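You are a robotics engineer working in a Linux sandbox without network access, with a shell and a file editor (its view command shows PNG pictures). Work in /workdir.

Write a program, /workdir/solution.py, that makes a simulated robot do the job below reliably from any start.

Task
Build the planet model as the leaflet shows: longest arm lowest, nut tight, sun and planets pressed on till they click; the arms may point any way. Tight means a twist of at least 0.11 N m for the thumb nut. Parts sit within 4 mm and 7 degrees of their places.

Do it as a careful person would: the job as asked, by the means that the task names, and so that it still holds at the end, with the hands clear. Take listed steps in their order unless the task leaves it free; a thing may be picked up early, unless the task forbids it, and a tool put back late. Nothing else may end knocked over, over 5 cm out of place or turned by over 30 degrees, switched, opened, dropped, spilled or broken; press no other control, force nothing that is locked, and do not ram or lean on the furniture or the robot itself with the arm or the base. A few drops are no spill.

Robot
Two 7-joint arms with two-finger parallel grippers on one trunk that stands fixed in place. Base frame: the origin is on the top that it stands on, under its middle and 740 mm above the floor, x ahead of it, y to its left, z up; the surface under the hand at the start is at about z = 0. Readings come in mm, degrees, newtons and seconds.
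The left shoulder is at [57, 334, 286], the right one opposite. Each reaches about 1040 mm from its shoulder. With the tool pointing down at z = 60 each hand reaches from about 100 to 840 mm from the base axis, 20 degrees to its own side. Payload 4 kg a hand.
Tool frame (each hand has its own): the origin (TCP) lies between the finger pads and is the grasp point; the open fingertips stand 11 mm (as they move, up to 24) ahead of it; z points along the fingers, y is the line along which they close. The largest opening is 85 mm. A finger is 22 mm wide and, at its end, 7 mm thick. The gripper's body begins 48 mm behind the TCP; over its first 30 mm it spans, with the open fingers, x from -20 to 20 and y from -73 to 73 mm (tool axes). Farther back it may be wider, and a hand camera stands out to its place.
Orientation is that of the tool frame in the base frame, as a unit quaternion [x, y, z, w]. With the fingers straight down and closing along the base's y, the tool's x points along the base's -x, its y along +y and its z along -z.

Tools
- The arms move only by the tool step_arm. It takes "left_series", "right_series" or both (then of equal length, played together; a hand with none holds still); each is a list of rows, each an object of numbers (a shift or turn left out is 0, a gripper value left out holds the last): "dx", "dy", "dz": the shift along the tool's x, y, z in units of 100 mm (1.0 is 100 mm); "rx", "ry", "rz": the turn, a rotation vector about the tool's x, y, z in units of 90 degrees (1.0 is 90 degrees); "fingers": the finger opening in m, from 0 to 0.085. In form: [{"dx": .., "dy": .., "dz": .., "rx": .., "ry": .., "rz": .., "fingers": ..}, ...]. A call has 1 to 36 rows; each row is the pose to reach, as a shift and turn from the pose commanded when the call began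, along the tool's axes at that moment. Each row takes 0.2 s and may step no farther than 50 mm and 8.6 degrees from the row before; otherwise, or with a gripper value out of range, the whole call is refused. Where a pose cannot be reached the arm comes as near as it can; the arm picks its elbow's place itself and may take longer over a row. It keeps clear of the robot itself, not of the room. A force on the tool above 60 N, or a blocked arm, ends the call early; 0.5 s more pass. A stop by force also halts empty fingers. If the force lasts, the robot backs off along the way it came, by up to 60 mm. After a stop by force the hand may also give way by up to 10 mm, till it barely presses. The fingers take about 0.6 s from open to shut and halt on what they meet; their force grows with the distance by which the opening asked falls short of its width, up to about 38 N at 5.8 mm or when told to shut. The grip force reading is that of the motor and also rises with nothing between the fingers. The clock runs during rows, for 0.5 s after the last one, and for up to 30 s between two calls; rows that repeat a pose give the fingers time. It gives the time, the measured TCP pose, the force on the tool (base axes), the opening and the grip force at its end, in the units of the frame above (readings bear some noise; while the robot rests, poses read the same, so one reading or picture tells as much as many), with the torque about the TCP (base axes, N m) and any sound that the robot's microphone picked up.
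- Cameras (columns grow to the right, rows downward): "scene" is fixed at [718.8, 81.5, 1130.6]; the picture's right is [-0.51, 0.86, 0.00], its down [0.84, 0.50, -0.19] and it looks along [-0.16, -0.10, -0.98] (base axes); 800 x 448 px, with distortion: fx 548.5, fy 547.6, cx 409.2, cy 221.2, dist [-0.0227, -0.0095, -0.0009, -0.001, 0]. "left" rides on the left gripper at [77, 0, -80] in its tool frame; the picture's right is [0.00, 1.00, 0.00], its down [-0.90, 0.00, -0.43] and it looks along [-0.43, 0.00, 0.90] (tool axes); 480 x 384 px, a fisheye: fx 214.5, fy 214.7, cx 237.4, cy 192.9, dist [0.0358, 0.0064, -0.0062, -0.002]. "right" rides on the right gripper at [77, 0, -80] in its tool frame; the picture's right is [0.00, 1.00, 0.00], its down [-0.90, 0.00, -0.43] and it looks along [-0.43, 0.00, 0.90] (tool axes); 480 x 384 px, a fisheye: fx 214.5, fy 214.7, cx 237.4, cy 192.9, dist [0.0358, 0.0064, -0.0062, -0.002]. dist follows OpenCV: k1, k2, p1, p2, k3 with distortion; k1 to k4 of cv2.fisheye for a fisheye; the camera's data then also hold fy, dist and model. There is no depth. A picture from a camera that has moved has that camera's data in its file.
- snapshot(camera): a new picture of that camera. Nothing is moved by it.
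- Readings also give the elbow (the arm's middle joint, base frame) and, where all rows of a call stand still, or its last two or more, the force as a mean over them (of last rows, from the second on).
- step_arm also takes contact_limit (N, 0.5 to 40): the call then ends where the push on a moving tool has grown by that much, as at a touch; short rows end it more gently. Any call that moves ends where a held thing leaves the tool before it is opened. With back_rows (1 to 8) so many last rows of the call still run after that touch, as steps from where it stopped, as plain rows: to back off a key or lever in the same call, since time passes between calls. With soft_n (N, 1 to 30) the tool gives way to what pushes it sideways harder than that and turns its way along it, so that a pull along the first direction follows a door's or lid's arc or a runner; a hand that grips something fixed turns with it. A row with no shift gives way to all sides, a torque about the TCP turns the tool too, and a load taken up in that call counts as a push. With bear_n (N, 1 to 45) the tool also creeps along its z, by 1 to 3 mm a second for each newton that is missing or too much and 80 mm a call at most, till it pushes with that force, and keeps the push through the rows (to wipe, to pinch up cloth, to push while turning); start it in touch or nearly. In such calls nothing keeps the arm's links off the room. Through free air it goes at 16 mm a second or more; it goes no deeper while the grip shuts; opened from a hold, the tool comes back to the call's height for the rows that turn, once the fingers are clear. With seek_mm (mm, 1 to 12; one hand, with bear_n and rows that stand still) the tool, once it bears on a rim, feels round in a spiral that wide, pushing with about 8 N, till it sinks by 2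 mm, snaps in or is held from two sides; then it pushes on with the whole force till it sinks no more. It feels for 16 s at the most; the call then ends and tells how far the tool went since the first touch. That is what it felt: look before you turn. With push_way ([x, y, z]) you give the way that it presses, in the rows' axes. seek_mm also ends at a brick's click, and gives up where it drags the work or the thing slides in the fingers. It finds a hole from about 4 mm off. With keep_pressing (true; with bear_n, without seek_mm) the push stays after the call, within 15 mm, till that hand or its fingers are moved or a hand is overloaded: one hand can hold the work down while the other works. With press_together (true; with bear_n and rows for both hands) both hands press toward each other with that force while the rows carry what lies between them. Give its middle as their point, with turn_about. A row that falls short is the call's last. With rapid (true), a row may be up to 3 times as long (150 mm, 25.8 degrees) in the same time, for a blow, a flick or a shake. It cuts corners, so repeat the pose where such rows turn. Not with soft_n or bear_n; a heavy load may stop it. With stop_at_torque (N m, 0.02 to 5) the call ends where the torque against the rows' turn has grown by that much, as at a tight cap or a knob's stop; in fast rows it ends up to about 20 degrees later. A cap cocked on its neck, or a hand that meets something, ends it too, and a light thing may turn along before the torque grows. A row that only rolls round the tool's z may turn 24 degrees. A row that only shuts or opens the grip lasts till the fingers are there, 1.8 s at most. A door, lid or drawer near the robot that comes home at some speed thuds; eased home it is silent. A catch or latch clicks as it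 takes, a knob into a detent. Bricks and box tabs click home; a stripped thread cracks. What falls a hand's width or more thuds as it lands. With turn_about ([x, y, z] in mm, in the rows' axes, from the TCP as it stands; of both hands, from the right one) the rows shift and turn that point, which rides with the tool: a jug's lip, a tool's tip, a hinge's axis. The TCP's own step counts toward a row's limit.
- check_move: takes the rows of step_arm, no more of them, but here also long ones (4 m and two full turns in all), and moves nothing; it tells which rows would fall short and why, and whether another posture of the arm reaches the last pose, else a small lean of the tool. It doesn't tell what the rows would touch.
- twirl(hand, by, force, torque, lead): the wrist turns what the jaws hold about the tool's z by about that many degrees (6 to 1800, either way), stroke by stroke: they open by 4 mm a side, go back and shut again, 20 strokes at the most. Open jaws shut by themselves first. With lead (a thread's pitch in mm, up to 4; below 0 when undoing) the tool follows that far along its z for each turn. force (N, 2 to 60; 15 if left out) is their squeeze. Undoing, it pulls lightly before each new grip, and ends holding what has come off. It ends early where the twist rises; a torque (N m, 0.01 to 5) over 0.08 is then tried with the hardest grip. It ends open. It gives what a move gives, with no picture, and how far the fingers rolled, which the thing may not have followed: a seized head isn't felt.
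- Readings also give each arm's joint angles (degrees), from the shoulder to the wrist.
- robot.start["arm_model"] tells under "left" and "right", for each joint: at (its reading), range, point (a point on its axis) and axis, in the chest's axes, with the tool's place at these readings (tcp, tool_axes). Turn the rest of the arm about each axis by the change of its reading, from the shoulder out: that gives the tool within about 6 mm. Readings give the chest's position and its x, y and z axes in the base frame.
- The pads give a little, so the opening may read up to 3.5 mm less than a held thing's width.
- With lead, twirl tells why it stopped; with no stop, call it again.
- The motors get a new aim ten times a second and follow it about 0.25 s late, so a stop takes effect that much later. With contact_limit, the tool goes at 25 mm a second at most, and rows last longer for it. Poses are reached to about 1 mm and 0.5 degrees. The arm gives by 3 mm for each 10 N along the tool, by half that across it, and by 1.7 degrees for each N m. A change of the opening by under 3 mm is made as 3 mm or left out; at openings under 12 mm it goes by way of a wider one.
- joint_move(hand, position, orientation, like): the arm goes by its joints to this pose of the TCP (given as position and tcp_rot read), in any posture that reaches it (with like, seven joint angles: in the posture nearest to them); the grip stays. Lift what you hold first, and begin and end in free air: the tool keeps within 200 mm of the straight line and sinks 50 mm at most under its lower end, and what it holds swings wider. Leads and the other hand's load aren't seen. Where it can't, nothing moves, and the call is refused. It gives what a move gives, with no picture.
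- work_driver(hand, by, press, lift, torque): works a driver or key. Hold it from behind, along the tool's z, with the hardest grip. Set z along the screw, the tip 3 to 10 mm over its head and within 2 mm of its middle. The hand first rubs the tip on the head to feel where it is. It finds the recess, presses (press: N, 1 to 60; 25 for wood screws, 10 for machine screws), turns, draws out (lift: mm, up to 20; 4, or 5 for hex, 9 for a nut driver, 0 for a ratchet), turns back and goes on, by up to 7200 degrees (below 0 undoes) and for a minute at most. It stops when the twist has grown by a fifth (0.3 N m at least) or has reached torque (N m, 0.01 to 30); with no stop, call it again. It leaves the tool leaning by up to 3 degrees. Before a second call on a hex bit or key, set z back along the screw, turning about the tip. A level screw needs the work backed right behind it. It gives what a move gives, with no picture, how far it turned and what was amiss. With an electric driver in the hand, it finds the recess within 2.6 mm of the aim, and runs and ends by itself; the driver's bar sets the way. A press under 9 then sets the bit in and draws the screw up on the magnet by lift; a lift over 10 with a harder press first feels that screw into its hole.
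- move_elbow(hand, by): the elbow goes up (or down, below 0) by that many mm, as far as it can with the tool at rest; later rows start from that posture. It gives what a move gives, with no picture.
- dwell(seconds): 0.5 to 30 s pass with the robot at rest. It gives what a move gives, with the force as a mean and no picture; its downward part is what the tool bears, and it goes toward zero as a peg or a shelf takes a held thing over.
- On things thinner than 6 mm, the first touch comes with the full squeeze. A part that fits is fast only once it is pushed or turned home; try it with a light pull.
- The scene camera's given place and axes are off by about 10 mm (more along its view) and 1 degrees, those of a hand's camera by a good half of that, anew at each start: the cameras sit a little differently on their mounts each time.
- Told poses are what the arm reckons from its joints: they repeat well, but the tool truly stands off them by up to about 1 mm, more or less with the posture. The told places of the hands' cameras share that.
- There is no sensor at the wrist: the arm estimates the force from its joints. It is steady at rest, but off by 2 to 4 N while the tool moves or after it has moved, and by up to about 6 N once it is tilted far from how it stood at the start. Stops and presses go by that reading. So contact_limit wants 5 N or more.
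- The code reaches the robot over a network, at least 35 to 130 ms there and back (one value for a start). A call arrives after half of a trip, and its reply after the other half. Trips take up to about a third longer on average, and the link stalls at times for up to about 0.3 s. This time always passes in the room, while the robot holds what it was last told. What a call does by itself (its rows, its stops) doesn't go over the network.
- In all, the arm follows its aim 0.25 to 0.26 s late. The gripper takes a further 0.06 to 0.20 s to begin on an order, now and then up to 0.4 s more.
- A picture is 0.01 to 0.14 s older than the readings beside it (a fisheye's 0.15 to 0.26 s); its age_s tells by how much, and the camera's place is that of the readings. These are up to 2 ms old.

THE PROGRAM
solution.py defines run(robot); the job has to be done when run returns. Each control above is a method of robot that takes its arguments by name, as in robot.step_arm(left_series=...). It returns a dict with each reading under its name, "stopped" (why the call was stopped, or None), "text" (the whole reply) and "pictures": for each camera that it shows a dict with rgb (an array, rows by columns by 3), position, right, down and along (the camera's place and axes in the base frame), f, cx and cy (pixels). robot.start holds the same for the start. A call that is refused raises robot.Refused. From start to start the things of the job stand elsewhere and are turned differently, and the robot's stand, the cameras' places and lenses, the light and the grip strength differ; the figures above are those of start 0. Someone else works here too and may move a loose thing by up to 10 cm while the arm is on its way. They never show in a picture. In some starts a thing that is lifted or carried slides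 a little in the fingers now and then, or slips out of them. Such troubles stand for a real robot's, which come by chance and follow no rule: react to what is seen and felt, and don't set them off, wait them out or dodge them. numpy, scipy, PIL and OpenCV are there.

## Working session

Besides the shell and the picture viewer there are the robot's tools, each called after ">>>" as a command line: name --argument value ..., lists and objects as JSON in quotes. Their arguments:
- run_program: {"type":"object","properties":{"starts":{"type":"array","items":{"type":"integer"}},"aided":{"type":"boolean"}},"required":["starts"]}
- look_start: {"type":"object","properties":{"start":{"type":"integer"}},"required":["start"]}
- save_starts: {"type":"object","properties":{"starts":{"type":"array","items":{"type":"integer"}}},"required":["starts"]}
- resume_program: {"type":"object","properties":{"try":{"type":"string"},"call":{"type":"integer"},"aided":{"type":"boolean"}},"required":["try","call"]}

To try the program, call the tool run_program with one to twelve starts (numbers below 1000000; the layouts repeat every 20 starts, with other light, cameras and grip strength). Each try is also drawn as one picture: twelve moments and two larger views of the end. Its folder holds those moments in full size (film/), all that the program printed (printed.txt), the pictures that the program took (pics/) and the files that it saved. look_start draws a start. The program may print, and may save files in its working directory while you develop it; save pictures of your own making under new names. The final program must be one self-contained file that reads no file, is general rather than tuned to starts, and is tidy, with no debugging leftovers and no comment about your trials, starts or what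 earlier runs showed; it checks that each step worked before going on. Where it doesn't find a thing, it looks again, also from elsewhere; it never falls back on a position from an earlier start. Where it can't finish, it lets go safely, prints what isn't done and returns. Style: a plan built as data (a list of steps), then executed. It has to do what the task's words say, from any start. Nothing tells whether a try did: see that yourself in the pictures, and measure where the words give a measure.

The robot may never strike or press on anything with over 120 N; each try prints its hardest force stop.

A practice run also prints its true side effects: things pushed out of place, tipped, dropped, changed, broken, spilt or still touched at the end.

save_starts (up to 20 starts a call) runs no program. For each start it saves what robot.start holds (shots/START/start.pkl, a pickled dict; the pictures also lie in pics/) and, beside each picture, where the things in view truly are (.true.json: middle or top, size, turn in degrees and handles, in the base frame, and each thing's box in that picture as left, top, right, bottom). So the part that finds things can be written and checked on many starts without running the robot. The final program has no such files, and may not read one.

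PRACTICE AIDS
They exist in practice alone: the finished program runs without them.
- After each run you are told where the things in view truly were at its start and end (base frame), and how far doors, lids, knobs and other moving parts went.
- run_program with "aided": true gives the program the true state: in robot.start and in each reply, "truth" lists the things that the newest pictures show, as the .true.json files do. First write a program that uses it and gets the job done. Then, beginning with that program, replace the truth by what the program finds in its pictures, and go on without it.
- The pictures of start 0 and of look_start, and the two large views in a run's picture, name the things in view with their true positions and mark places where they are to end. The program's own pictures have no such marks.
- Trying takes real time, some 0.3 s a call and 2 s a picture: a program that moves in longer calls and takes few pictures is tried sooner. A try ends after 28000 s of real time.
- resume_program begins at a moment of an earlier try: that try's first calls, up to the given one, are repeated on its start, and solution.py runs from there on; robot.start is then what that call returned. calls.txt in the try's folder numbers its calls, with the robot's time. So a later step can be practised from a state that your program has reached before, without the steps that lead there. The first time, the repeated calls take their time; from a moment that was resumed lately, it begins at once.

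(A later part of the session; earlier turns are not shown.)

```bash
cd /workdir/dev; ls; cat e9.py; cat build.sh; wc -l p[0-9]*_*.py; cat devhelp.py
```

```text
ba.py
build.sh
cals.pkl
crop.py
devhelp.py
dial.py
dry.py
dry.sh
e0.py
e1.py
e2.py
e3.py
e4.py
e5.py
e6.py
e7.py
e8.py
e9.py
ed1.py
ed10.py
ed11.py
ed12.py
ed13.py
ed14.py
ed15.py
ed16.py
ed17.py
ed18.py
ed19.py
ed2.py
ed20.py
ed3.py
ed4.py
ed5.py
ed6.py
ed7.py
ed8.py
ed9.py
gridv.py
lg.sh
lib0.py
mkstates.py
mont.py
off.py
old
p1_geom.py
p2_kin.py
p3_parts.py
p4_view.py
p5_room.py
p6_model.py
p7_shop.py
p8_skills.py
p9_build.py
pr.sh
pt.py
reg1.py
reg2.py
rel.py
resume.json
show.py
states.pkl
sub.py
t.py
t1.py
t2.py
t3.py
t4.py
t5.py
t6.py
t7.py
t8.py
t_kin.py
tdet.py
tinsp.py
vis.py
def resume(robot):
    DEV['t0']=robot.start['t'];DEV['c0']=1270
    b=load_state(robot,'/workdir/runs/035_start125/state16.pkl')
    for h in b.hands: h.readings.update({n:v for n,v in robot.start.items() if n in h.readings})
    for h in b.hands: h.aim=h.pose
    s=b.parts['Saturn'];s.mounted=True;s.pose=b.place_of(s)
    for words,action,names in PLAN[17:19]:
        if not carry_out(b,action,names): print('not done',words);break
#!/bin/bash
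cd /workdir; cat $(ls dev/p[0-9]*_*.py | sort -V) dev/devhelp.py dev/$1 > solution.py; python3 -m py_compile solution.py
   136 p1_geom.py
   202 p2_kin.py
    76 p3_parts.py
   184 p4_view.py
   160 p5_room.py
   459 p6_model.py
   207 p7_shop.py
   307 p8_skills.py
   494 p9_build.py
  2225 total

import pickle, time, os, sys, traceback, json
np.set_printoptions(suppress=True,linewidth=250,precision=2)
def say(r):
    return [l[:100] for l in r['text'].split('\n') if not l.startswith(('left_','right_','chest','t:','truth')) and 'joints allow' not in l]
def st(H,r=None):
    return f"p={H.pose.p} F={H.read('ft_force')} gap={H.gap} {say(r) if r else ''}"
CAP=3300
LOG=open('log.txt','w',buffering=1);DEV={'n':0,'t':0,'tag':'','calls':0,'keys':set(),'truth':{}}
def log(*a): print(f"{DEV['t']:.0f}",*a,file=LOG)
_call=Hand.call
def call(self,control,**k):
    DEV['calls']+=1
    if DEV['t']-DEV.get('t0',0)>CAP: raise TimeoutError('cap')
    r=_call(self,control,**k);DEV['t']=r.get('t',DEV['t']);DEV['reply']=r
    if set(r)-DEV['keys']: log('    keys',{k:str(r[k])[:60] for k in set(r)-DEV['keys'] if DEV['calls']>1});DEV['keys']|=set(r)
    for t in r.get('truth') or []:
        n=t['name']
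        if 'arm' in n: n={236:'Neptune',212:'Uranus',181:'Saturn',147:'Jupiter',123:'Mars',104:'Earth',85:'Venus',67:'Mercury'}.get(round(t['size'][0]),'?')+' arm'
        elif 'ball' in n: n=n.split()[1].capitalize()
        elif 'collar' in n: n='collar'
        DEV['truth'][n]=t
    if control not in('snapshot','dwell'):
        log('      #%d'%DEV['calls'],self.side[0],control[:5],{a[:7]:(len(b) if isinstance(b,list) else b) for a,b in k.items() if a!='hand'},st(self,r),self.read('joint angles').round().astype(int),'dr%.0f'%self.elbow_drift(),DEV.get('b') and DEV['b'].room and 'wall%.0f'%DEV['b'].room.wall_distance(self.read('elbow')))
    if ('bear_n' in k or k.get('contact_limit')==6) and r.get('truth') and DEV.get('part'):
        T=DEV['truth'];n=DEV['part']
        log('       truth',*[(m[-8:],T[m]['centre'],T[m]['tilt'],T[m]['yaw']) for m in ('planet model base',n,n+' arm') if m in T])
    return r
Hand.call=call
_init=View.__init__
def init(self,hand,picture):
    _init(self,hand,picture);self.n=DEV['n'];DEV['n']+=1
    pic=dict(picture);pic.update(rgb=cv2.imencode('.png',np.asarray(picture['rgb']))[1],side=hand.side,tcp=hand.pose.p,quat=hand.read('tcp_rot'),gap=hand.gap,truth=DEV.get('reply',{}).get('truth'),mount=hand.mount_error,offset=hand.offset,mat=hand.mat_tone,tag=DEV['tag'])
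    b=DEV.get('b')
    if b: pic['parts']={n:(p.pose and (p.pose.p,p.pose.R),p.holder and p.holder.side,p.grip and (p.grip.p,p.grip.R),p.mounted) for n,p in b.parts.items()};pic['post']=b.post
    pickle.dump(pic,open(f'v{self.n:03d}.pkl','wb'));log('     view',self.n)
View.__init__=init
def brief(x):
    if isinstance(x,Pose): return f"<{x.p.round(1)} tilt{angle_between(x.R[:,2],UP):.0f}@{bearing(x.R[:,2]):.0f} x@{bearing(x.R[:,0]):.0f}>"
    if isinstance(x,Part): return x.name
    if isinstance(x,Hand): return x.side
    if isinstance(x,View): return 'v%d'%x.n
    if isinstance(x,(list,tuple)): return '['+' '.join(map(brief,x[:5]))+']'
    if isinstance(x,(float,np.floating)): return '%.2f'%x
    if callable(x): return ''
    return str(x)
def tru(p):
    t=DEV['truth'].get(p.name)
    if not t: return ''
    c=np.array(t['centre'])
    if isinstance(p,Arm): c=c-(t['size'][0]/2-25)*heading(t['yaw'])-UP*(t['size'][2]/2-4.5)
    return f"true{c.round(1)} tilt{t['tilt']} yaw{t['yaw']}"
def traced(cls,name,after=None,tag=False):
    f=getattr(cls,name)
    def g(self,*a,**k):
        t0=time.process_time()
        if tag: DEV['tag']=name+' '+' '.join(brief(x) for x in a[:1]);log(' >',DEV['tag'])
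        r=f(self,*a,**k)
        log('  =',name,brief(self) if isinstance(self,Part) else '',*[brief(x) for x in a[:2] if not isinstance(x,(Plan,np.ndarray))],'->',brief(r),after(self,*a) if after else '',f'({time.process_time()-t0:.1f}s)')
        return r
    setattr(cls,name,g)
traced(Handling,'locate',lambda s,p:brief(p.pose)+tru(p),True)
traced(Handling,'choose_grasp');traced(Handling,'search_for',None,True)
traced(Handling,'pick',lambda s,p:brief(p.grip)+str(p.width),True)
traced(Handling,'inspect_socket',lambda s,p:brief(p.grip),True);traced(Handling,'set_down',lambda s,p:brief(p.pose),True)
traced(Part,'fit_in_hand',lambda s,v:brief(s.grip));traced(Ball,'find_socket')
traced(Builder,'measure_post',lambda s,v:brief(s.post));traced(Builder,'measure_arms',lambda s:[round(bearing(a.pose.R[:,0])) for a in s.mounted_arms()],True)
traced(Builder,'best_goal');traced(Builder,'thread_on',None,True);traced(Builder,'confirm',lambda s,p,*h:tru(p),True);traced(Builder,'press_home',None,True);traced(Builder,'choose_hold');traced(Builder,'measure_pin');traced(Builder,'make_room',None,True);traced(Builder,'is_on')
traced(Builder,'aim_ball',None,True)
for cls in (Part,Ring,Arm): traced(cls,'shows_at')
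_fit_pose=fit_pose
def fit_pose(*a,**k):
    r=_fit_pose(*a,**k)
    if sys._getframe(1).f_code.co_name in('shows_at','measure_pin'): log('      quality %.2f'%r[1],brief(r[0]))
    return r
_search=Part.search
def search(self,plan):
    notes=[];f=self.fit
    def fit(v,p):
        r=f(v,p);notes.append('%.2f'%r[1]);return r
    c=self.candidates
    def cand(plan):
        r=c(plan);notes.append('scores '+' '.join('%.2f'%x[0] for x in r[:3])+' q');return r
    self.fit,self.candidates=fit,cand
    try: r=_search(self,plan)
    finally: del self.fit,self.candidates
    log('   search',self.name,*notes,brief(r));return r
Part.search=search
def save_state(b,name):
    robot=b.robot;b.robot=None
    for h in b.hands: h.robot=None
    class P(pickle.Pickler):
        def persistent_id(s,o): return o.__name__ if isinstance(o,type) and globals().get(o.__name__) is o and o.__module__==__name__ else None
    with open(name,'wb') as f: P(f).dump(b)
    b.robot=robot
    for h in b.hands: h.robot=robot
def load_state(robot,name):
    class U(pickle.Unpickler):
        def persistent_load(s,n): return globals()[n]
    b=U(open(name,'rb')).load();b.robot=robot;fresh=model_parts()
    for h in b.hands: h.offset=getattr(h,'offset',np.zeros(3));h.robot=robot;h.aim=getattr(h,'aim',h.pose);h.sounds=''
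    for n,p in b.parts.items():
        p.clicked=getattr(p,'clicked',p.mounted)
        for k,v in vars(fresh[n]).items():
            if k not in('pose','last_seen','holder','grip','width','taken','stood_upright','mounted','clicked','not_at','poor_grips'): setattr(p,k,v)
    if not hasattr(b,'parked'):
        b.parked={}
        for h in b.hands: h.links.limits[4:6]=(-120,120),(6,117);h.links.hand_length=309.5
        b.choose_parking()
    return b
_carry=carry_out
def carry_out(b,action,names):
    DEV['b']=b;DEV['part']=names and names[0];k=[i for i,s in enumerate(PLAN) if s[1].__name__==action.__name__ and s[2]==names][0]-1
    save_state(b,f'state{k}.pkl');log('STEP',k,PLAN[k+1][0],'after call',DEV['calls']+DEV.get('c0',0))
    return _carry(b,action,names)
_print=print
def print(*a,**k):
    if 'file' not in k: log('PRINT',*a);a=(f"{DEV['t']:.0f}",)+a
    if 'file' in k or a[1]!='done:': _print(*a,**k)
_run=run
def run(robot):
    try:
        if robot.start.get('t',0)>5: resume(robot)
        else: _run(robot)
    except TimeoutError: print('CAPPED')
    except BaseException:
        log(traceback.format_exc());raise
    print('end',DEV['calls'],'calls',DEV['n'],'views')
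def resume(robot):
    DEV['t0']=robot.start['t']
    d,k,last=json.load(open('/workdir/dev/resume.json'));b=load_state(robot,f'/workdir/runs/{d}/state{k}.pkl')
    for words,action,names in PLAN[k+1:last+2]:
        if not carry_out(b,action,names): print('not done',words);break
```

```bash
cd /workdir/dev; cat p6_model.py
```

```text
# ---------------------------------------------------------------- the model's parts, and finding them

HUB_RADIUS, HUB_HEIGHT, BAR_WIDTH = 25.0, 9.1, 12.0
COLLAR_SEAT = FIRST_SEAT + 8 * HUB_HEIGHT + 6.0
NUT_SEAT, THREAD_LENGTH, THREAD_PITCH = COLLAR_SEAT + 13.0, 6.0, 1.0
GRIP_PITCHES = (0, -10, 10, -20, 20, -32, 32, -45, 45, 60)
PLAN_STEP = 1.5
CLEAR_CONTRAST = (0.35, 0.15, 0.2)


class Plan:
    """The table and the board, or else the dial, seen from above at several heights, without the known things."""

    def __init__(self, views, room, known, middle, reach, dial=None):
        self.views = [view.without(np.concatenate([known, room.leaflet_filling()])) for view in views]
        self.bench, middle = room.bench, room.bench.to_local(middle)[:2]
        self.low = np.maximum(middle - reach, np.maximum(room.table[0], -room.board[:2] - 260) - 30)
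        self.grid = plan_grid(room.bench, self.low, np.minimum(middle + reach, room.table[1] + 30), PLAN_STEP, 0.0)
        self.grid[..., 2] = room.floor_height(self.grid)
        local = room.bench.to_local(self.grid)[..., :2]
        off_board = (np.abs(local) - room.board[:2]).max(-1)
        on_table = ((local > room.table[0]) & (local < room.table[1])).all(-1)
        self.room, self.likely = room, on_table * np.interp(off_board, (140, 200), (1.0, 0.6))
        self.free, self.pictures = (room.wall_distance(self.grid) > 0).astype(np.uint8), {}
        if dial is not None:
            self.grid[..., 2] = DIAL_TOP
            self.likely = 0.8 * (np.linalg.norm(self.grid[..., :2] - dial[:2], axis=-1) < DIAL_RADIUS)

    def pixels(self, points):
        return (self.bench.to_local(points)[..., :2] - self.low)[..., ::-1] / PLAN_STEP

    def tones(self, height):
        if height not in self.pictures:
            self.pictures[height] = plan_picture(self.views, self.grid + UP * height, 330)
        return np.where(self.free[..., None], self.pictures[height], np.float32("nan"))

    def peaks(self, score, least, apart):
        """The places where a score is at its highest, best first."""
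        score = disc(score, 0, 0.2 * apart) * self.likely
        highest = score == ndimage.maximum_filter(score, 2 * int(apart / PLAN_STEP) + 1)
        cells = np.argwhere(highest & (score > least))
        return sorted(((score[tuple(cell)], self.grid[tuple(cell)]) for cell in cells), key=lambda peak: -peak[0])

    def floors(self, spot):
        """The heights on which a thing at this spot may rest: at the board's edge, the table and the board."""
        return {spot[2]} if spot[2] > BOARD_TOP else {self.room.floor_height(spot, margin) for margin in (-8, 8)}

    def pegs(self):
        """Small things that stand on the mat, as balls."""
        tones = self.tones(4)
        middle, round_it = seen_mean(tones, 0, 2), seen_mean(tones, 6.5, 9.5)
        on_mat = disc(likeness(tones, (-0.15, 0, 0), (0.5, 0.08, 0.08)), 6.5, 9.5)
        score = contrast(middle, round_it) * np.isfinite(middle[..., 0]) * on_mat ** 3
        return np.reshape([[*(spot + UP * 4), 4.0] for _, spot in self.peaks(score, 0.4, 6) if spot[2] > 0], (-1, 4))

    def take_out(self, part):
        for ball in part.filling():
            cv2.circle(self.free, whole_numbers(self.pixels(ball[:3])), round(ball[3] / PLAN_STEP + 1), 0, -1)


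def disc(image, inner, outer):
    return ring_mean(image, inner / PLAN_STEP, outer / PLAN_STEP)


def seen_mean(tones, inner, outer):
    seen = disc(np.isfinite(tones).astype(np.float32), inner, outer)
    return disc(np.nan_to_num(tones), inner, outer) / np.where(seen > 0.4, seen, np.float32("nan"))


def all_round(image, distance):
    """Twelve copies of a plan's picture, shifted this far in all directions."""
    shifts = whole_numbers(circle(np.zeros(3), UP, distance / PLAN_STEP, 12)[0][:, :2])
    return [np.roll(image, shift, (0, 1)) for shift in shifts]


def contrast(a, b):
    """From 0 for equal tones towards 1 for clearly different ones."""
    return np.tanh(np.nan_to_num(np.linalg.norm((a - b) / CLEAR_CONTRAST, axis=-1), nan=0.6))


def ring_filling(radius, size, count):
    return np.column_stack([circle(np.zeros(3), UP, radius, count)[0], np.full(count, size)])


def seen_share(views, points, tone, spread):
    """How much these points have a tone in the views, and the share of them that is visible."""
    tones = np.concatenate([view.tones(points(view.eye)) for view in views])
    visible = np.isfinite(tones[:, 0])
    return likeness(tones, tone, spread).sum() / max(visible.sum(), 1), visible.mean()


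class Part:
    """A piece of the model. Its frame lies in the middle of its body, with z along its hole."""

    hole, leeway, least_sure = 0.0, (4, 4, 3, 0.01, 0.01, 0.01), 0.27
    leeway_in_hand = (0.5, 0.15, 0.7, 0.01, 0.01, 0.01)

    def __init__(self, name, radius, half_height, tone, spread):
        self.name, self.radius, self.half_height, self.tone, self.spread = name, radius, half_height, tone, spread
        self.balls, self.depth = np.array([[0, 0, 0, radius]]), min(half_height - 1.5, 9.0)
        self.pose = self.last_seen = self.holder = self.grip = self.taken = self.width = None
        self.mounted = self.clicked = self.stood_upright = False
        self.not_at, self.poor_grips = [], []

    def filling(self, pose=None):
        """Balls (x, y, z, radius) that fill the part."""
        return np.column_stack([(pose or self.pose).to_world(self.balls[:, :3]), self.balls[:, 3]])

    def colour(self, views, pose):
        """How much of the part's colour is at a pose, and how much of that place the views show."""
        return seen_share(views, lambda eye: circle(pose.p, eye - pose.p, 0.55 * self.radius, 16)[0],
                          self.tone, self.spread)

    def shows_at(self, views, pose):
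        colour, seen = self.colour(views, pose)
        return seen > 0.15 and colour > 0.25

    def match(self, plan):
        """How much each place of the plan has this part's colour and hole, and differs from all that is round it."""
        rim_height = self.half_height * (2 if self.hole else 1)
        tones = plan.tones(min((9, 13, 24), key=lambda height: abs(height - rim_height)))
        body = (self.hole and self.hole + 1.5, 0.8 * self.radius)
        inside, near = seen_mean(tones, *body), seen_mean(tones, 0, 2)
        apart = np.sort([contrast(beside, inside) for beside in all_round(near, self.radius + 3.5)], 0)[1:4].mean(0)
        blurred = 0.85 * likeness(tones, 0.65 * np.array(self.tone), self.spread) * (self.radius < 10)
        score = disc(np.maximum(likeness(tones, self.tone, self.spread), blurred), *body) * apart
        return score * np.clip(0.6 + 0.6 * np.nan_to_num(inside - near)[..., 0], 0.6, 1) if self.hole else score

    def candidates(self, plan):
        return [(score, Pose(at_height(spot, floor + self.half_height)))
                for score, spot in plan.peaks(self.match(plan), 0.2, self.radius) for floor in plan.floors(spot)]

    def ways_to_lie(self, pose):
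        return [pose]

    def fit_once(self, views, pose, reaches):
        return fit_pose(views, self.outline, pose, self.leeway, reaches)

    def fit(self, views, pose):
        """The part's pose from its outline, beginning with each way in which it may lie there."""
        best, chosen = 0.0, pose
        for guess in self.ways_to_lie(pose):
            fitted, quality = self.fit_once(views, guess, (6, 4, 2.5))
            if quality > best + 0.02:
                best, chosen = quality, fitted
            if best > 0.85:
                break
        return self.fit_once(views, chosen, (2.5, 1.5))

    def search(self, plan):
        """The likeliest pose in a plan, or None; the place where the part was seen last counts for more."""
        sure, chosen, last = self.least_sure, None, self.last_seen
        candidates = [(score * (1.4 if last is not None and norm(rough.p - last) < 12 else 1), rough)
                      for score, rough in self.candidates(plan)
                      if all(norm(rough.p - spot) > 10 for spot in self.not_at)]
        for score, rough in sorted(candidates, key=lambda entry: -entry[0])[:8]:
            if score > sure:
                pose, quality = self.fit(best_views(plan.views, rough.p, 3), rough)
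                if score * quality > sure:
                    sure, chosen = score * quality, pose
        return chosen

    def fit_in_hand(self, view):
        """Correct how the part sits between the fingers: near where it was taken, unless it has slid."""
        guess, spread = view.tool @ Pose(self.taken, self.grip.R), np.r_[self.leeway_in_hand, 30 / self.radius]
        pose, quality = fit_pose([view], self.outline, guess, spread, (5, 3, 2, 1.5), view.tool.R)
        if quality < 0.55 or norm(pose.p - guess.p) > 1.3:
            tries = [fit_pose([view], self.outline, guess.shifted(view.tool.R[:, 2] * slid),
                              spread * (2.5, 1, 4, 1, 1, 1, 1), (7, 4, 2.5, 1.5), view.tool.R) for slid in (0, 5)]
            pose, quality = max(tries + [(pose, quality - 0.03)], key=lambda entry: entry[1])
            if quality > 0.3:
                self.taken = view.tool.to_local(pose.p)
        if quality > 0.3:
            self.grip = view.tool.inverse() @ pose
        return quality

    def hole_axes(self):
        return [self.pose.R[:, 2]]

    def grips(self):
        """Ways to take the part as (cost, the tool's pose, width), the fingers as nearly along its hole as can be."""
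        for axis in self.hole_axes():
            for yaw, pitch in itertools.product([*range(0, 360, 15), bearing(axis), bearing(-axis)], GRIP_PITCHES):
                R = tool_axes(yaw, pitch)
                left_over = angle_between(axis, -R[:, 2]) + 60 * abs(axis @ R[:, 1])
                for depth, offset in itertools.product(sorted({self.depth, 3.5, 1.0}), (0, -3, 3, -6, 6)):
                    tcp = self.pose.p - R @ [offset, 0, tip_reach(2 * self.radius) - depth]
                    cost = (left_over + 0.25 * abs(pitch) + 0.25 * offset ** 2
                            + 1.5 * (self.depth - depth) + 20 * (depth < 3))
                    yield cost, Pose(tcp, R), 2 * self.radius


class Ball(Part):
    """The socket opens towards -z."""

    socket_doubt = 16.0  # degrees by which the socket's direction may be misjudged

    def __init__(self, name, radius, tone, spread, socket=2.3, pin_depth=6.0):
        super().__init__(name, radius, radius - 0.3, tone, spread)
        self.body, self.socket, self.pin_depth = radius, socket, pin_depth

    @property
    def rise(self):
        """How high the mounted ball's middle is over the top of its pin."""
        return self.half_height - self.pin_depth

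    def outline(self, eye):
        return sphere_outline(np.zeros(3), self.radius, eye)

    def shows_at(self, views, pose):
        """The colour alone does not tell: the bar under a planet has it too."""
        colour, seen = self.colour(views, pose)
        leeway = (1.5, 1.5, 1.5, 0.01, 0.01, 0.01)
        return seen > 0.15 and colour * fit_pose(views, self.outline, pose, leeway, (5, 3, 2, 1.5))[1] > 0.33

    def middle_from_below(self, view, guess):
        """Where the other hand's camera sees the held ball; the two hands disagree by a few millimetres."""
        def body(eye):
            return sphere_outline(np.zeros(3), self.body, eye)

        starts = [guess, *circle(guess, view.eye - guess, 2.5, 6)[0]]
        fits = [fit_pose([view.uncovered()], body, Pose(start), (2, 2, 2, 0.01, 0.01, 0.01), (6, 4, 3, 2))
                for start in starts]
        return max(fits, key=lambda fit: fit[1])[0].p

    def find_socket(self, views, middle):
        """The direction from the ball's middle to a dark spot of the socket's size, or None where none is seen."""
        directions, sunk = all_directions(1500), self.body - (1.8 if self.holder else 0.5)
        apart = np.arccos(np.clip(directions @ directions.T, -1, 1)) * sunk / self.socket
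        spot, round_it, points = apart < 0.75, (apart > 1.3) & (apart < 2.0), middle + sunk * directions
        darkness, weights = np.zeros(len(points)), np.full(len(points), 0.05)
        for view in views:
            facing = (unit(view.eye - points) * directions).sum(1)
            light = (view.uncovered() if self.holder else view).tones(points)[:, 0]
            seen = np.isfinite(light) & (facing > 0.25)
            inside, outside = (area @ np.where(seen, light, 0) / np.maximum(area @ seen.astype(float), 1)
                               for area in (spot, round_it))
            weight = facing.clip(0) ** 2 * (spot @ seen.astype(float) > 0.7 * spot.sum(1))
            darkness, weights = darkness + weight * (outside - inside), weights + weight
        darkness /= weights
        if darkness.max() < (0.75 if self.holder else 0.4):
            return None
        return unit(((darkness - 0.7 * darkness.max()).clip(0) * (apart[darkness.argmax()] < 1.5)) @ directions)


class RingedBall(Ball):
    """Saturn: the radius is that of the ring."""

    leeway, leeway_in_hand, socket_doubt = (4, 4, 3, 10, 10, 0.01), (0.5, 0.15, 0.7, 0.01, 4, 0.01), 5.5

    def __init__(self, name, radius, tone, spread):
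        super().__init__(name, radius, tone, spread)
        self.body, self.half_height = 12.0, 11.7
        self.balls = np.concatenate([[[0, 0, 0, self.body]], ring_filling(radius - 2.5, 2.5, 24)])

    def outline(self, eye):
        rim = arc(np.zeros(3), UP, self.radius, eye, 180 if abs(unit(eye)[2]) > 0.65 else 135, 48)
        return joined(rim, arc(np.zeros(3), eye, self.body, UP * eye[2] + 1e-3, 75, 16))

    def ways_to_lie(self, pose):
        return [pose] + [Pose(pose.p, turn(25 * heading(angle))) for angle in range(0, 360, 60)]


class Ring(Part):
    """The collar or the nut; either way up will do."""

    hole, leeway, least_sure = 4.5, (4, 4, 3, 12, 12, 12), 0.13
    leeway_in_hand = (0.6, 0.15, 0.8, 0.5, 4, 0.01)

    def __init__(self, name, radius, half_height, seat, tone, spread):
        super().__init__(name, radius, half_height, tone, spread)
        self.seat, self.balls = seat, ring_filling(radius - half_height + 1, half_height, 10)

    def outline(self, eye):
        return drum_outline(self.radius, self.half_height, self.hole, eye)

    def match(self, plan):
        """A ring's rim may melt into its shadow; its hole, darker than all round it, tells it as well."""
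        tones = plan.tones(13)
        light = np.nan_to_num(seen_mean(tones, 0, 2)[..., 0], nan=0.0)
        darker = np.sort(all_round(light, self.hole + 3), 0)[1] - light
        colour = disc(likeness(tones, self.tone, self.spread), self.hole + 1.5, 0.8 * self.radius)
        return np.maximum(super().match(plan), colour * np.clip(darker / 0.4, 0, 1))

    def ways_to_lie(self, pose):
        leaning = [Pose(pose.p + UP * 2, turn(30 * heading(angle))) for angle in range(0, 360, 45)]
        on_edge = [Pose(pose.p + UP * (self.radius - self.half_height), turn(90 * heading(angle)))
                   for angle in range(0, 180, 30)]
        return [pose] + leaning + on_edge

    def fit_once(self, views, pose, reaches):
        """A flat ring stays flat. The fit counts for less if it leans, or if the hole does not show dark."""
        flat, dark = pose.R[2, 2] > 0.9999, []
        pose, quality = fit_pose(views, self.outline, pose, Part.leeway if flat else self.leeway, reaches)
        for view in views:
            facing = unit(pose.to_local(view.eye))[2]
            face = pose.to_world(UP * math.copysign(self.half_height, facing))
            hole, rim = (view.tones(circle(face, pose.R[:, 2], radius, 12)[0])[:, 0].mean() for radius in (2, 7.5))
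            dark.append(np.clip((rim - hole) / 0.4, 0, 1) if abs(facing) > 0.4 else 0.6)
        return pose, quality * (0.5 + 0.5 * np.mean(np.nan_to_num(dark, nan=0.6))) * (1.0 if flat else 0.88)

    def shows_at(self, views, pose):
        leeway = (1, 1, 1.5, 0.01, 0.01, 0.01)
        return super().shows_at(views, pose) and fit_pose(views, self.outline, pose, leeway, (3, 2, 1.5))[1] > 0.44

    def hole_axes(self):
        return [axis for axis in (self.pose.R[:, 2], -self.pose.R[:, 2]) if axis[2] > -0.3]


class Arm(Part):
    """The bar runs along x; at its end the riser carries the pin for the planet."""

    hole, leeway, least_sure = 4.5, (4, 4, 4, 8, 8, 4), 0.18
    leeway_in_hand = (0.7, 0.5, 1.0, 2, 5, 2)

    def __init__(self, name, level, reach, tone, spread):
        super().__init__(name, HUB_RADIUS, HUB_HEIGHT / 2, (0.1, 0.25, -0.76), (0.7, 0.08, 0.15))
        self.reach, self.bar_tone, self.bar_spread = reach, tone, spread
        self.seat = FIRST_SEAT + (level + 0.5) * HUB_HEIGHT
        self.pin = np.array([reach, 0, PIN_TOP - self.seat])
        bar = [(x, y, 0, 3) for x in np.arange(reach + 3, HUB_RADIUS, -5) for y in (-3, 3)]
        riser = [(reach, 0, z, 3) for z in np.arange(self.pin[2] - 3, 3, -4)]
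        self.balls = np.concatenate([ring_filling(20.5, 4.5, 22), ring_filling(12, 4.5, 10), bar, riser])

    def bar_outline(self, eye, start):
        end = self.reach + 5
        return joined(*(line((start, y, z), (end, y, z), int(min(end - start, 100) / 3))
                        for y in (-6, 6) for z in [-2.5 if eye[1] * y > 36 else 2.5]))

    def hub_outline(self, eye):
        return drum_outline(HUB_RADIUS - 0.25, self.half_height - 0.3, self.hole, eye)

    def outline(self, eye):
        return joined(self.hub_outline(eye), self.bar_outline(eye, HUB_RADIUS + 3))

    def pin_outline(self, eye):
        """The pin, the riser and the bar's end, counted from the pin's top."""
        foot, cap, root = -UP * 6, -UP * 2, -UP * min(self.pin[2] - 4, 50)
        points, directions = self.bar_outline(eye + self.pin, max(HUB_RADIUS + 3, self.reach - 30))
        return joined(rod_outline(root, foot, 3, eye, int(norm(root - foot) / 3)),
                      rod_outline(foot + UP, cap, 2, eye, 4), arc(cap, eye - cap, 2, UP, 80, 12),
                      (points - self.pin, directions))

    def whole_outline(self, eye):
        points, directions = self.pin_outline(eye - self.pin)
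        return joined(self.outline(eye), (points + self.pin, directions))

    def colour(self, views, pose):
        hub = circle(pose.p, pose.R[:, 2], 0.55 * HUB_RADIUS, 16)[0]
        return seen_share(views, lambda eye: hub, self.tone, self.spread)

    def bar_colour(self, views, pose):
        bar = pose.to_world(line((HUB_RADIUS + 3, 0, 2.5), (self.reach + 4, 0, 2.5), 30)[0])
        return seen_share(views, lambda eye: bar, self.bar_tone, self.bar_spread)

    def shows_at(self, views, pose):
        colour, seen = self.bar_colour(views, pose)
        return seen > 0.15 and colour > 0.25

    def ways_to_lie(self, pose):
        return [pose] + [Pose(at_height(pose.p, height), turn(14 * heading(angle)) @ pose.R)
                         for height in (11, 19) for angle in range(0, 360, 90)]

    def pin_shows(self, views, pose):
        """How well the views show brass where the pin would be."""
        near_pin = plan_grid(pose @ Pose(self.pin), (-3, -3), (4, 4), 1, -2).reshape(-1, 3)
        return np.mean([np.sort(likeness(view.tones(near_pin), self.tone, (0.7, 0.12, 0.25)))[-5:] for view in views])

    def fit(self, views, pose):
        """A shadow on the wood may pass for a short bar, but it has no brass pin on it."""
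        pose, quality = super().fit(views, pose)
        return pose, quality * (0.6 + 0.4 * self.pin_shows(views, pose) if self.reach < 2 * HUB_RADIUS else 1.0)

    def search(self, plan):
        return super().search(plan) or self.search_on_edge(plan)

    def search_on_edge(self, plan):
        """An arm that has tipped stands on its hub's rim: fit the hub, then try the bar all round it, both ways up."""
        brass, sure, chosen = disc(likeness(plan.tones(24), self.tone, (0.9, 0.15, 0.25)), 0, 20), 0.3, None
        spins = [flip @ turn(UP * angle) for flip in (np.eye(3), POINTING_DOWN) for angle in range(0, 360, 2)]

        def paint(pose):
            return self.bar_colour(views, pose)[0] * self.pin_shows(views, pose)

        for _, spot in plan.peaks(brass, 0.25, HUB_RADIUS)[:3]:
            views = best_views(plan.views, spot, 3)
            hubs = [fit_pose(views, self.hub_outline, Pose(spot + UP * HUB_RADIUS, turn(90 * heading(angle))),
                             (6, 6, 2, 6, 6, 12), (9, 6, 4, 2.5)) for angle in range(0, 180, 15)]
            hub = max(hubs, key=lambda fit: fit[1])[0]
            for guess in sorted((Pose(hub.p, hub.R @ spin) for spin in spins), key=paint)[-6:]:
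                pose, quality = fit_pose(views, self.whole_outline, guess, self.leeway, (6, 4, 2.5, 1.5))
                if quality * paint(pose) > sure:
                    sure, chosen = quality * paint(pose), pose
        return chosen

    def bar_scores(self, tones_at, hub):
        """For each whole degree of heading, how much a bar of this arm's colour stands out there."""
        along = np.linspace(HUB_RADIUS + 4, self.reach + 4, 30)
        lines = np.array([[(x, y, 0) for x in along] for y in (-3, 3, -10, 10)])
        seen = tones_at(hub + np.array([lines @ turn(UP * angle).T for angle in range(360)]))
        edges = likeness(seen[:, :2], self.bar_tone, self.bar_spread) * contrast(seen[:, :2], seen[:, 2:]) ** 2
        return np.sqrt(edges.mean(-1).prod(1))

    def candidates(self, plan):
        """Brass hubs, each with the headings in which this arm's bar may leave it."""
        tones, found = seen_mean(plan.tones(9), 0, 1), []
        for score, spot in plan.peaks(self.match(plan), 0.25, HUB_RADIUS):
            bar = self.bar_scores(lambda points: sample(tones, plan.pixels(points), np.nan), spot)
            for angle in np.flatnonzero((bar == ndimage.maximum_filter1d(bar, 31, mode="wrap")) & (bar > 0.15)):
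                found.append((score * bar[angle], Pose(spot + UP * self.half_height, turn(UP * angle))))
        return sorted(found, key=lambda entry: -entry[0])

    def grips(self):
        return self.flat_grips() if self.pose.R[2, 2] > 0.6 else self.edge_grips()

    def edge_grips(self):
        """By the hub's two faces, near its top."""
        for side, pitch in itertools.product((90, -90), GRIP_PITCHES):
            R = tool_axes(bearing(self.pose.R[:, 2]) + side, pitch)
            yield abs(pitch) / 2, backed(Pose(self.pose.p, R), tip_reach(HUB_HEIGHT) + 8), HUB_HEIGHT

    def flat_grips(self):
        """By the bar with the camera over the hub, or by the hub's rim; the tool follows the arm's tilt if it can."""
        tilt = rotvec_of(turn_onto(self.pose.R[:, 2], UP))
        post = self.pose.to_world(line((0, 0, 0), UP * (POST_TOP - self.seat), 25)[0])
        places = [(abs(x - 47) / 2, (x, 0, 0), 180, BAR_WIDTH) for x in (47, 40, 55, 70) if x < self.reach - 24]
        places += [(self.reach / 4 + abs(yaw) / 15, (0, 0, 0), yaw, 2 * HUB_RADIUS) for yaw in range(-180, 180, 15)]
        leans = [(level, 0) for level in ((0, 0.5, 1) if norm(tilt) > 2 else (0,))]
        leans += [(0, pitch) for pitch in (12, -12, 24, -24)]
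        for (cost, place, yaw, width), (level, pitch), depth in itertools.product(places, leans, (3.5, 2.5, 1.5)):
            R = turn(level * tilt) @ self.pose.R @ tool_axes(yaw, pitch)
            tip = self.pose.to_world(place) + self.pose.R[:, 2] * (11 * math.sin(math.radians(abs(pitch))) - depth)
            tool, boxes = Pose(tip - R[:, 2] * tip_reach(width), R), gripper_boxes(width)
            meets_post = box_distance(tool.to_local(post)[:, None], boxes[:, :3], boxes[:, 3:]).min() < 7.5
            bite = depth - width / 2 * abs(R[:, 1] @ self.pose.R[:, 2])  # how deep the shallower finger reaches
            if bite > -1:
                yield cost + level * norm(tilt) + 1.5 * abs(pitch) + 8 * (3.5 - bite) + 60 * meets_post, tool, width


def model_parts():
    """All parts by name, the easiest to tell first."""
    planets = {  # radius, its pin's distance from the post, tone, spread of the tone
        "Neptune": (10.3, 205, (-0.1, 0.14, 0.68), (0.7, 0.15, 0.2)),
        "Uranus": (10.3, 181, (0.1, -0.64, 0.0), (0.7, 0.2, 0.12)),
        "Saturn": (19.8, 150, (0.2, 0.21, -0.68), (0.7, 0.08, 0.2)),
        "Jupiter": (15.3, 116, (0.1, 0.53, -0.47), (0.7, 0.12, 0.15)),
        "Mars": (7.8, 92, (-0.2, 0.83, -0.08), (0.7, 0.25, 0.15)),
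        "Earth": (9.3, 73, (-0.15, -0.44, 0.35), (0.7, 0.2, 0.4)),
        "Venus": (8.6, 54, (0.55, 0.07, -0.04), (0.45, 0.08, 0.1)),
        "Mercury": (7.3, 36, (-0.55, 0.31, -0.24), (0.5, 0.08, 0.11))}
    parts = [Arm(f"{name} arm", level, *planet[1:]) for level, (name, planet) in enumerate(planets.items())]
    parts += [Ball("sun", 24.0, (0.1, 0.35, -1.05), (0.7, 0.18, 0.25), socket=4.0, pin_depth=13.0)]
    parts += [(RingedBall if name == "Saturn" else Ball)(name, radius, tone, spread)
              for name, (radius, _, tone, spread) in planets.items()]
    parts[-1:-1] = [Ring("collar", 10.8, 6.0, COLLAR_SEAT, (-0.05, 0.24, -0.68), (0.7, 0.08, 0.16)),
                    Ring("nut", 13.6, 7.0, NUT_SEAT + THREAD_LENGTH, (-0.7, 0.03, 0.02), (0.5, 0.07, 0.08))]
    return {part.name: part for part in parts}
```

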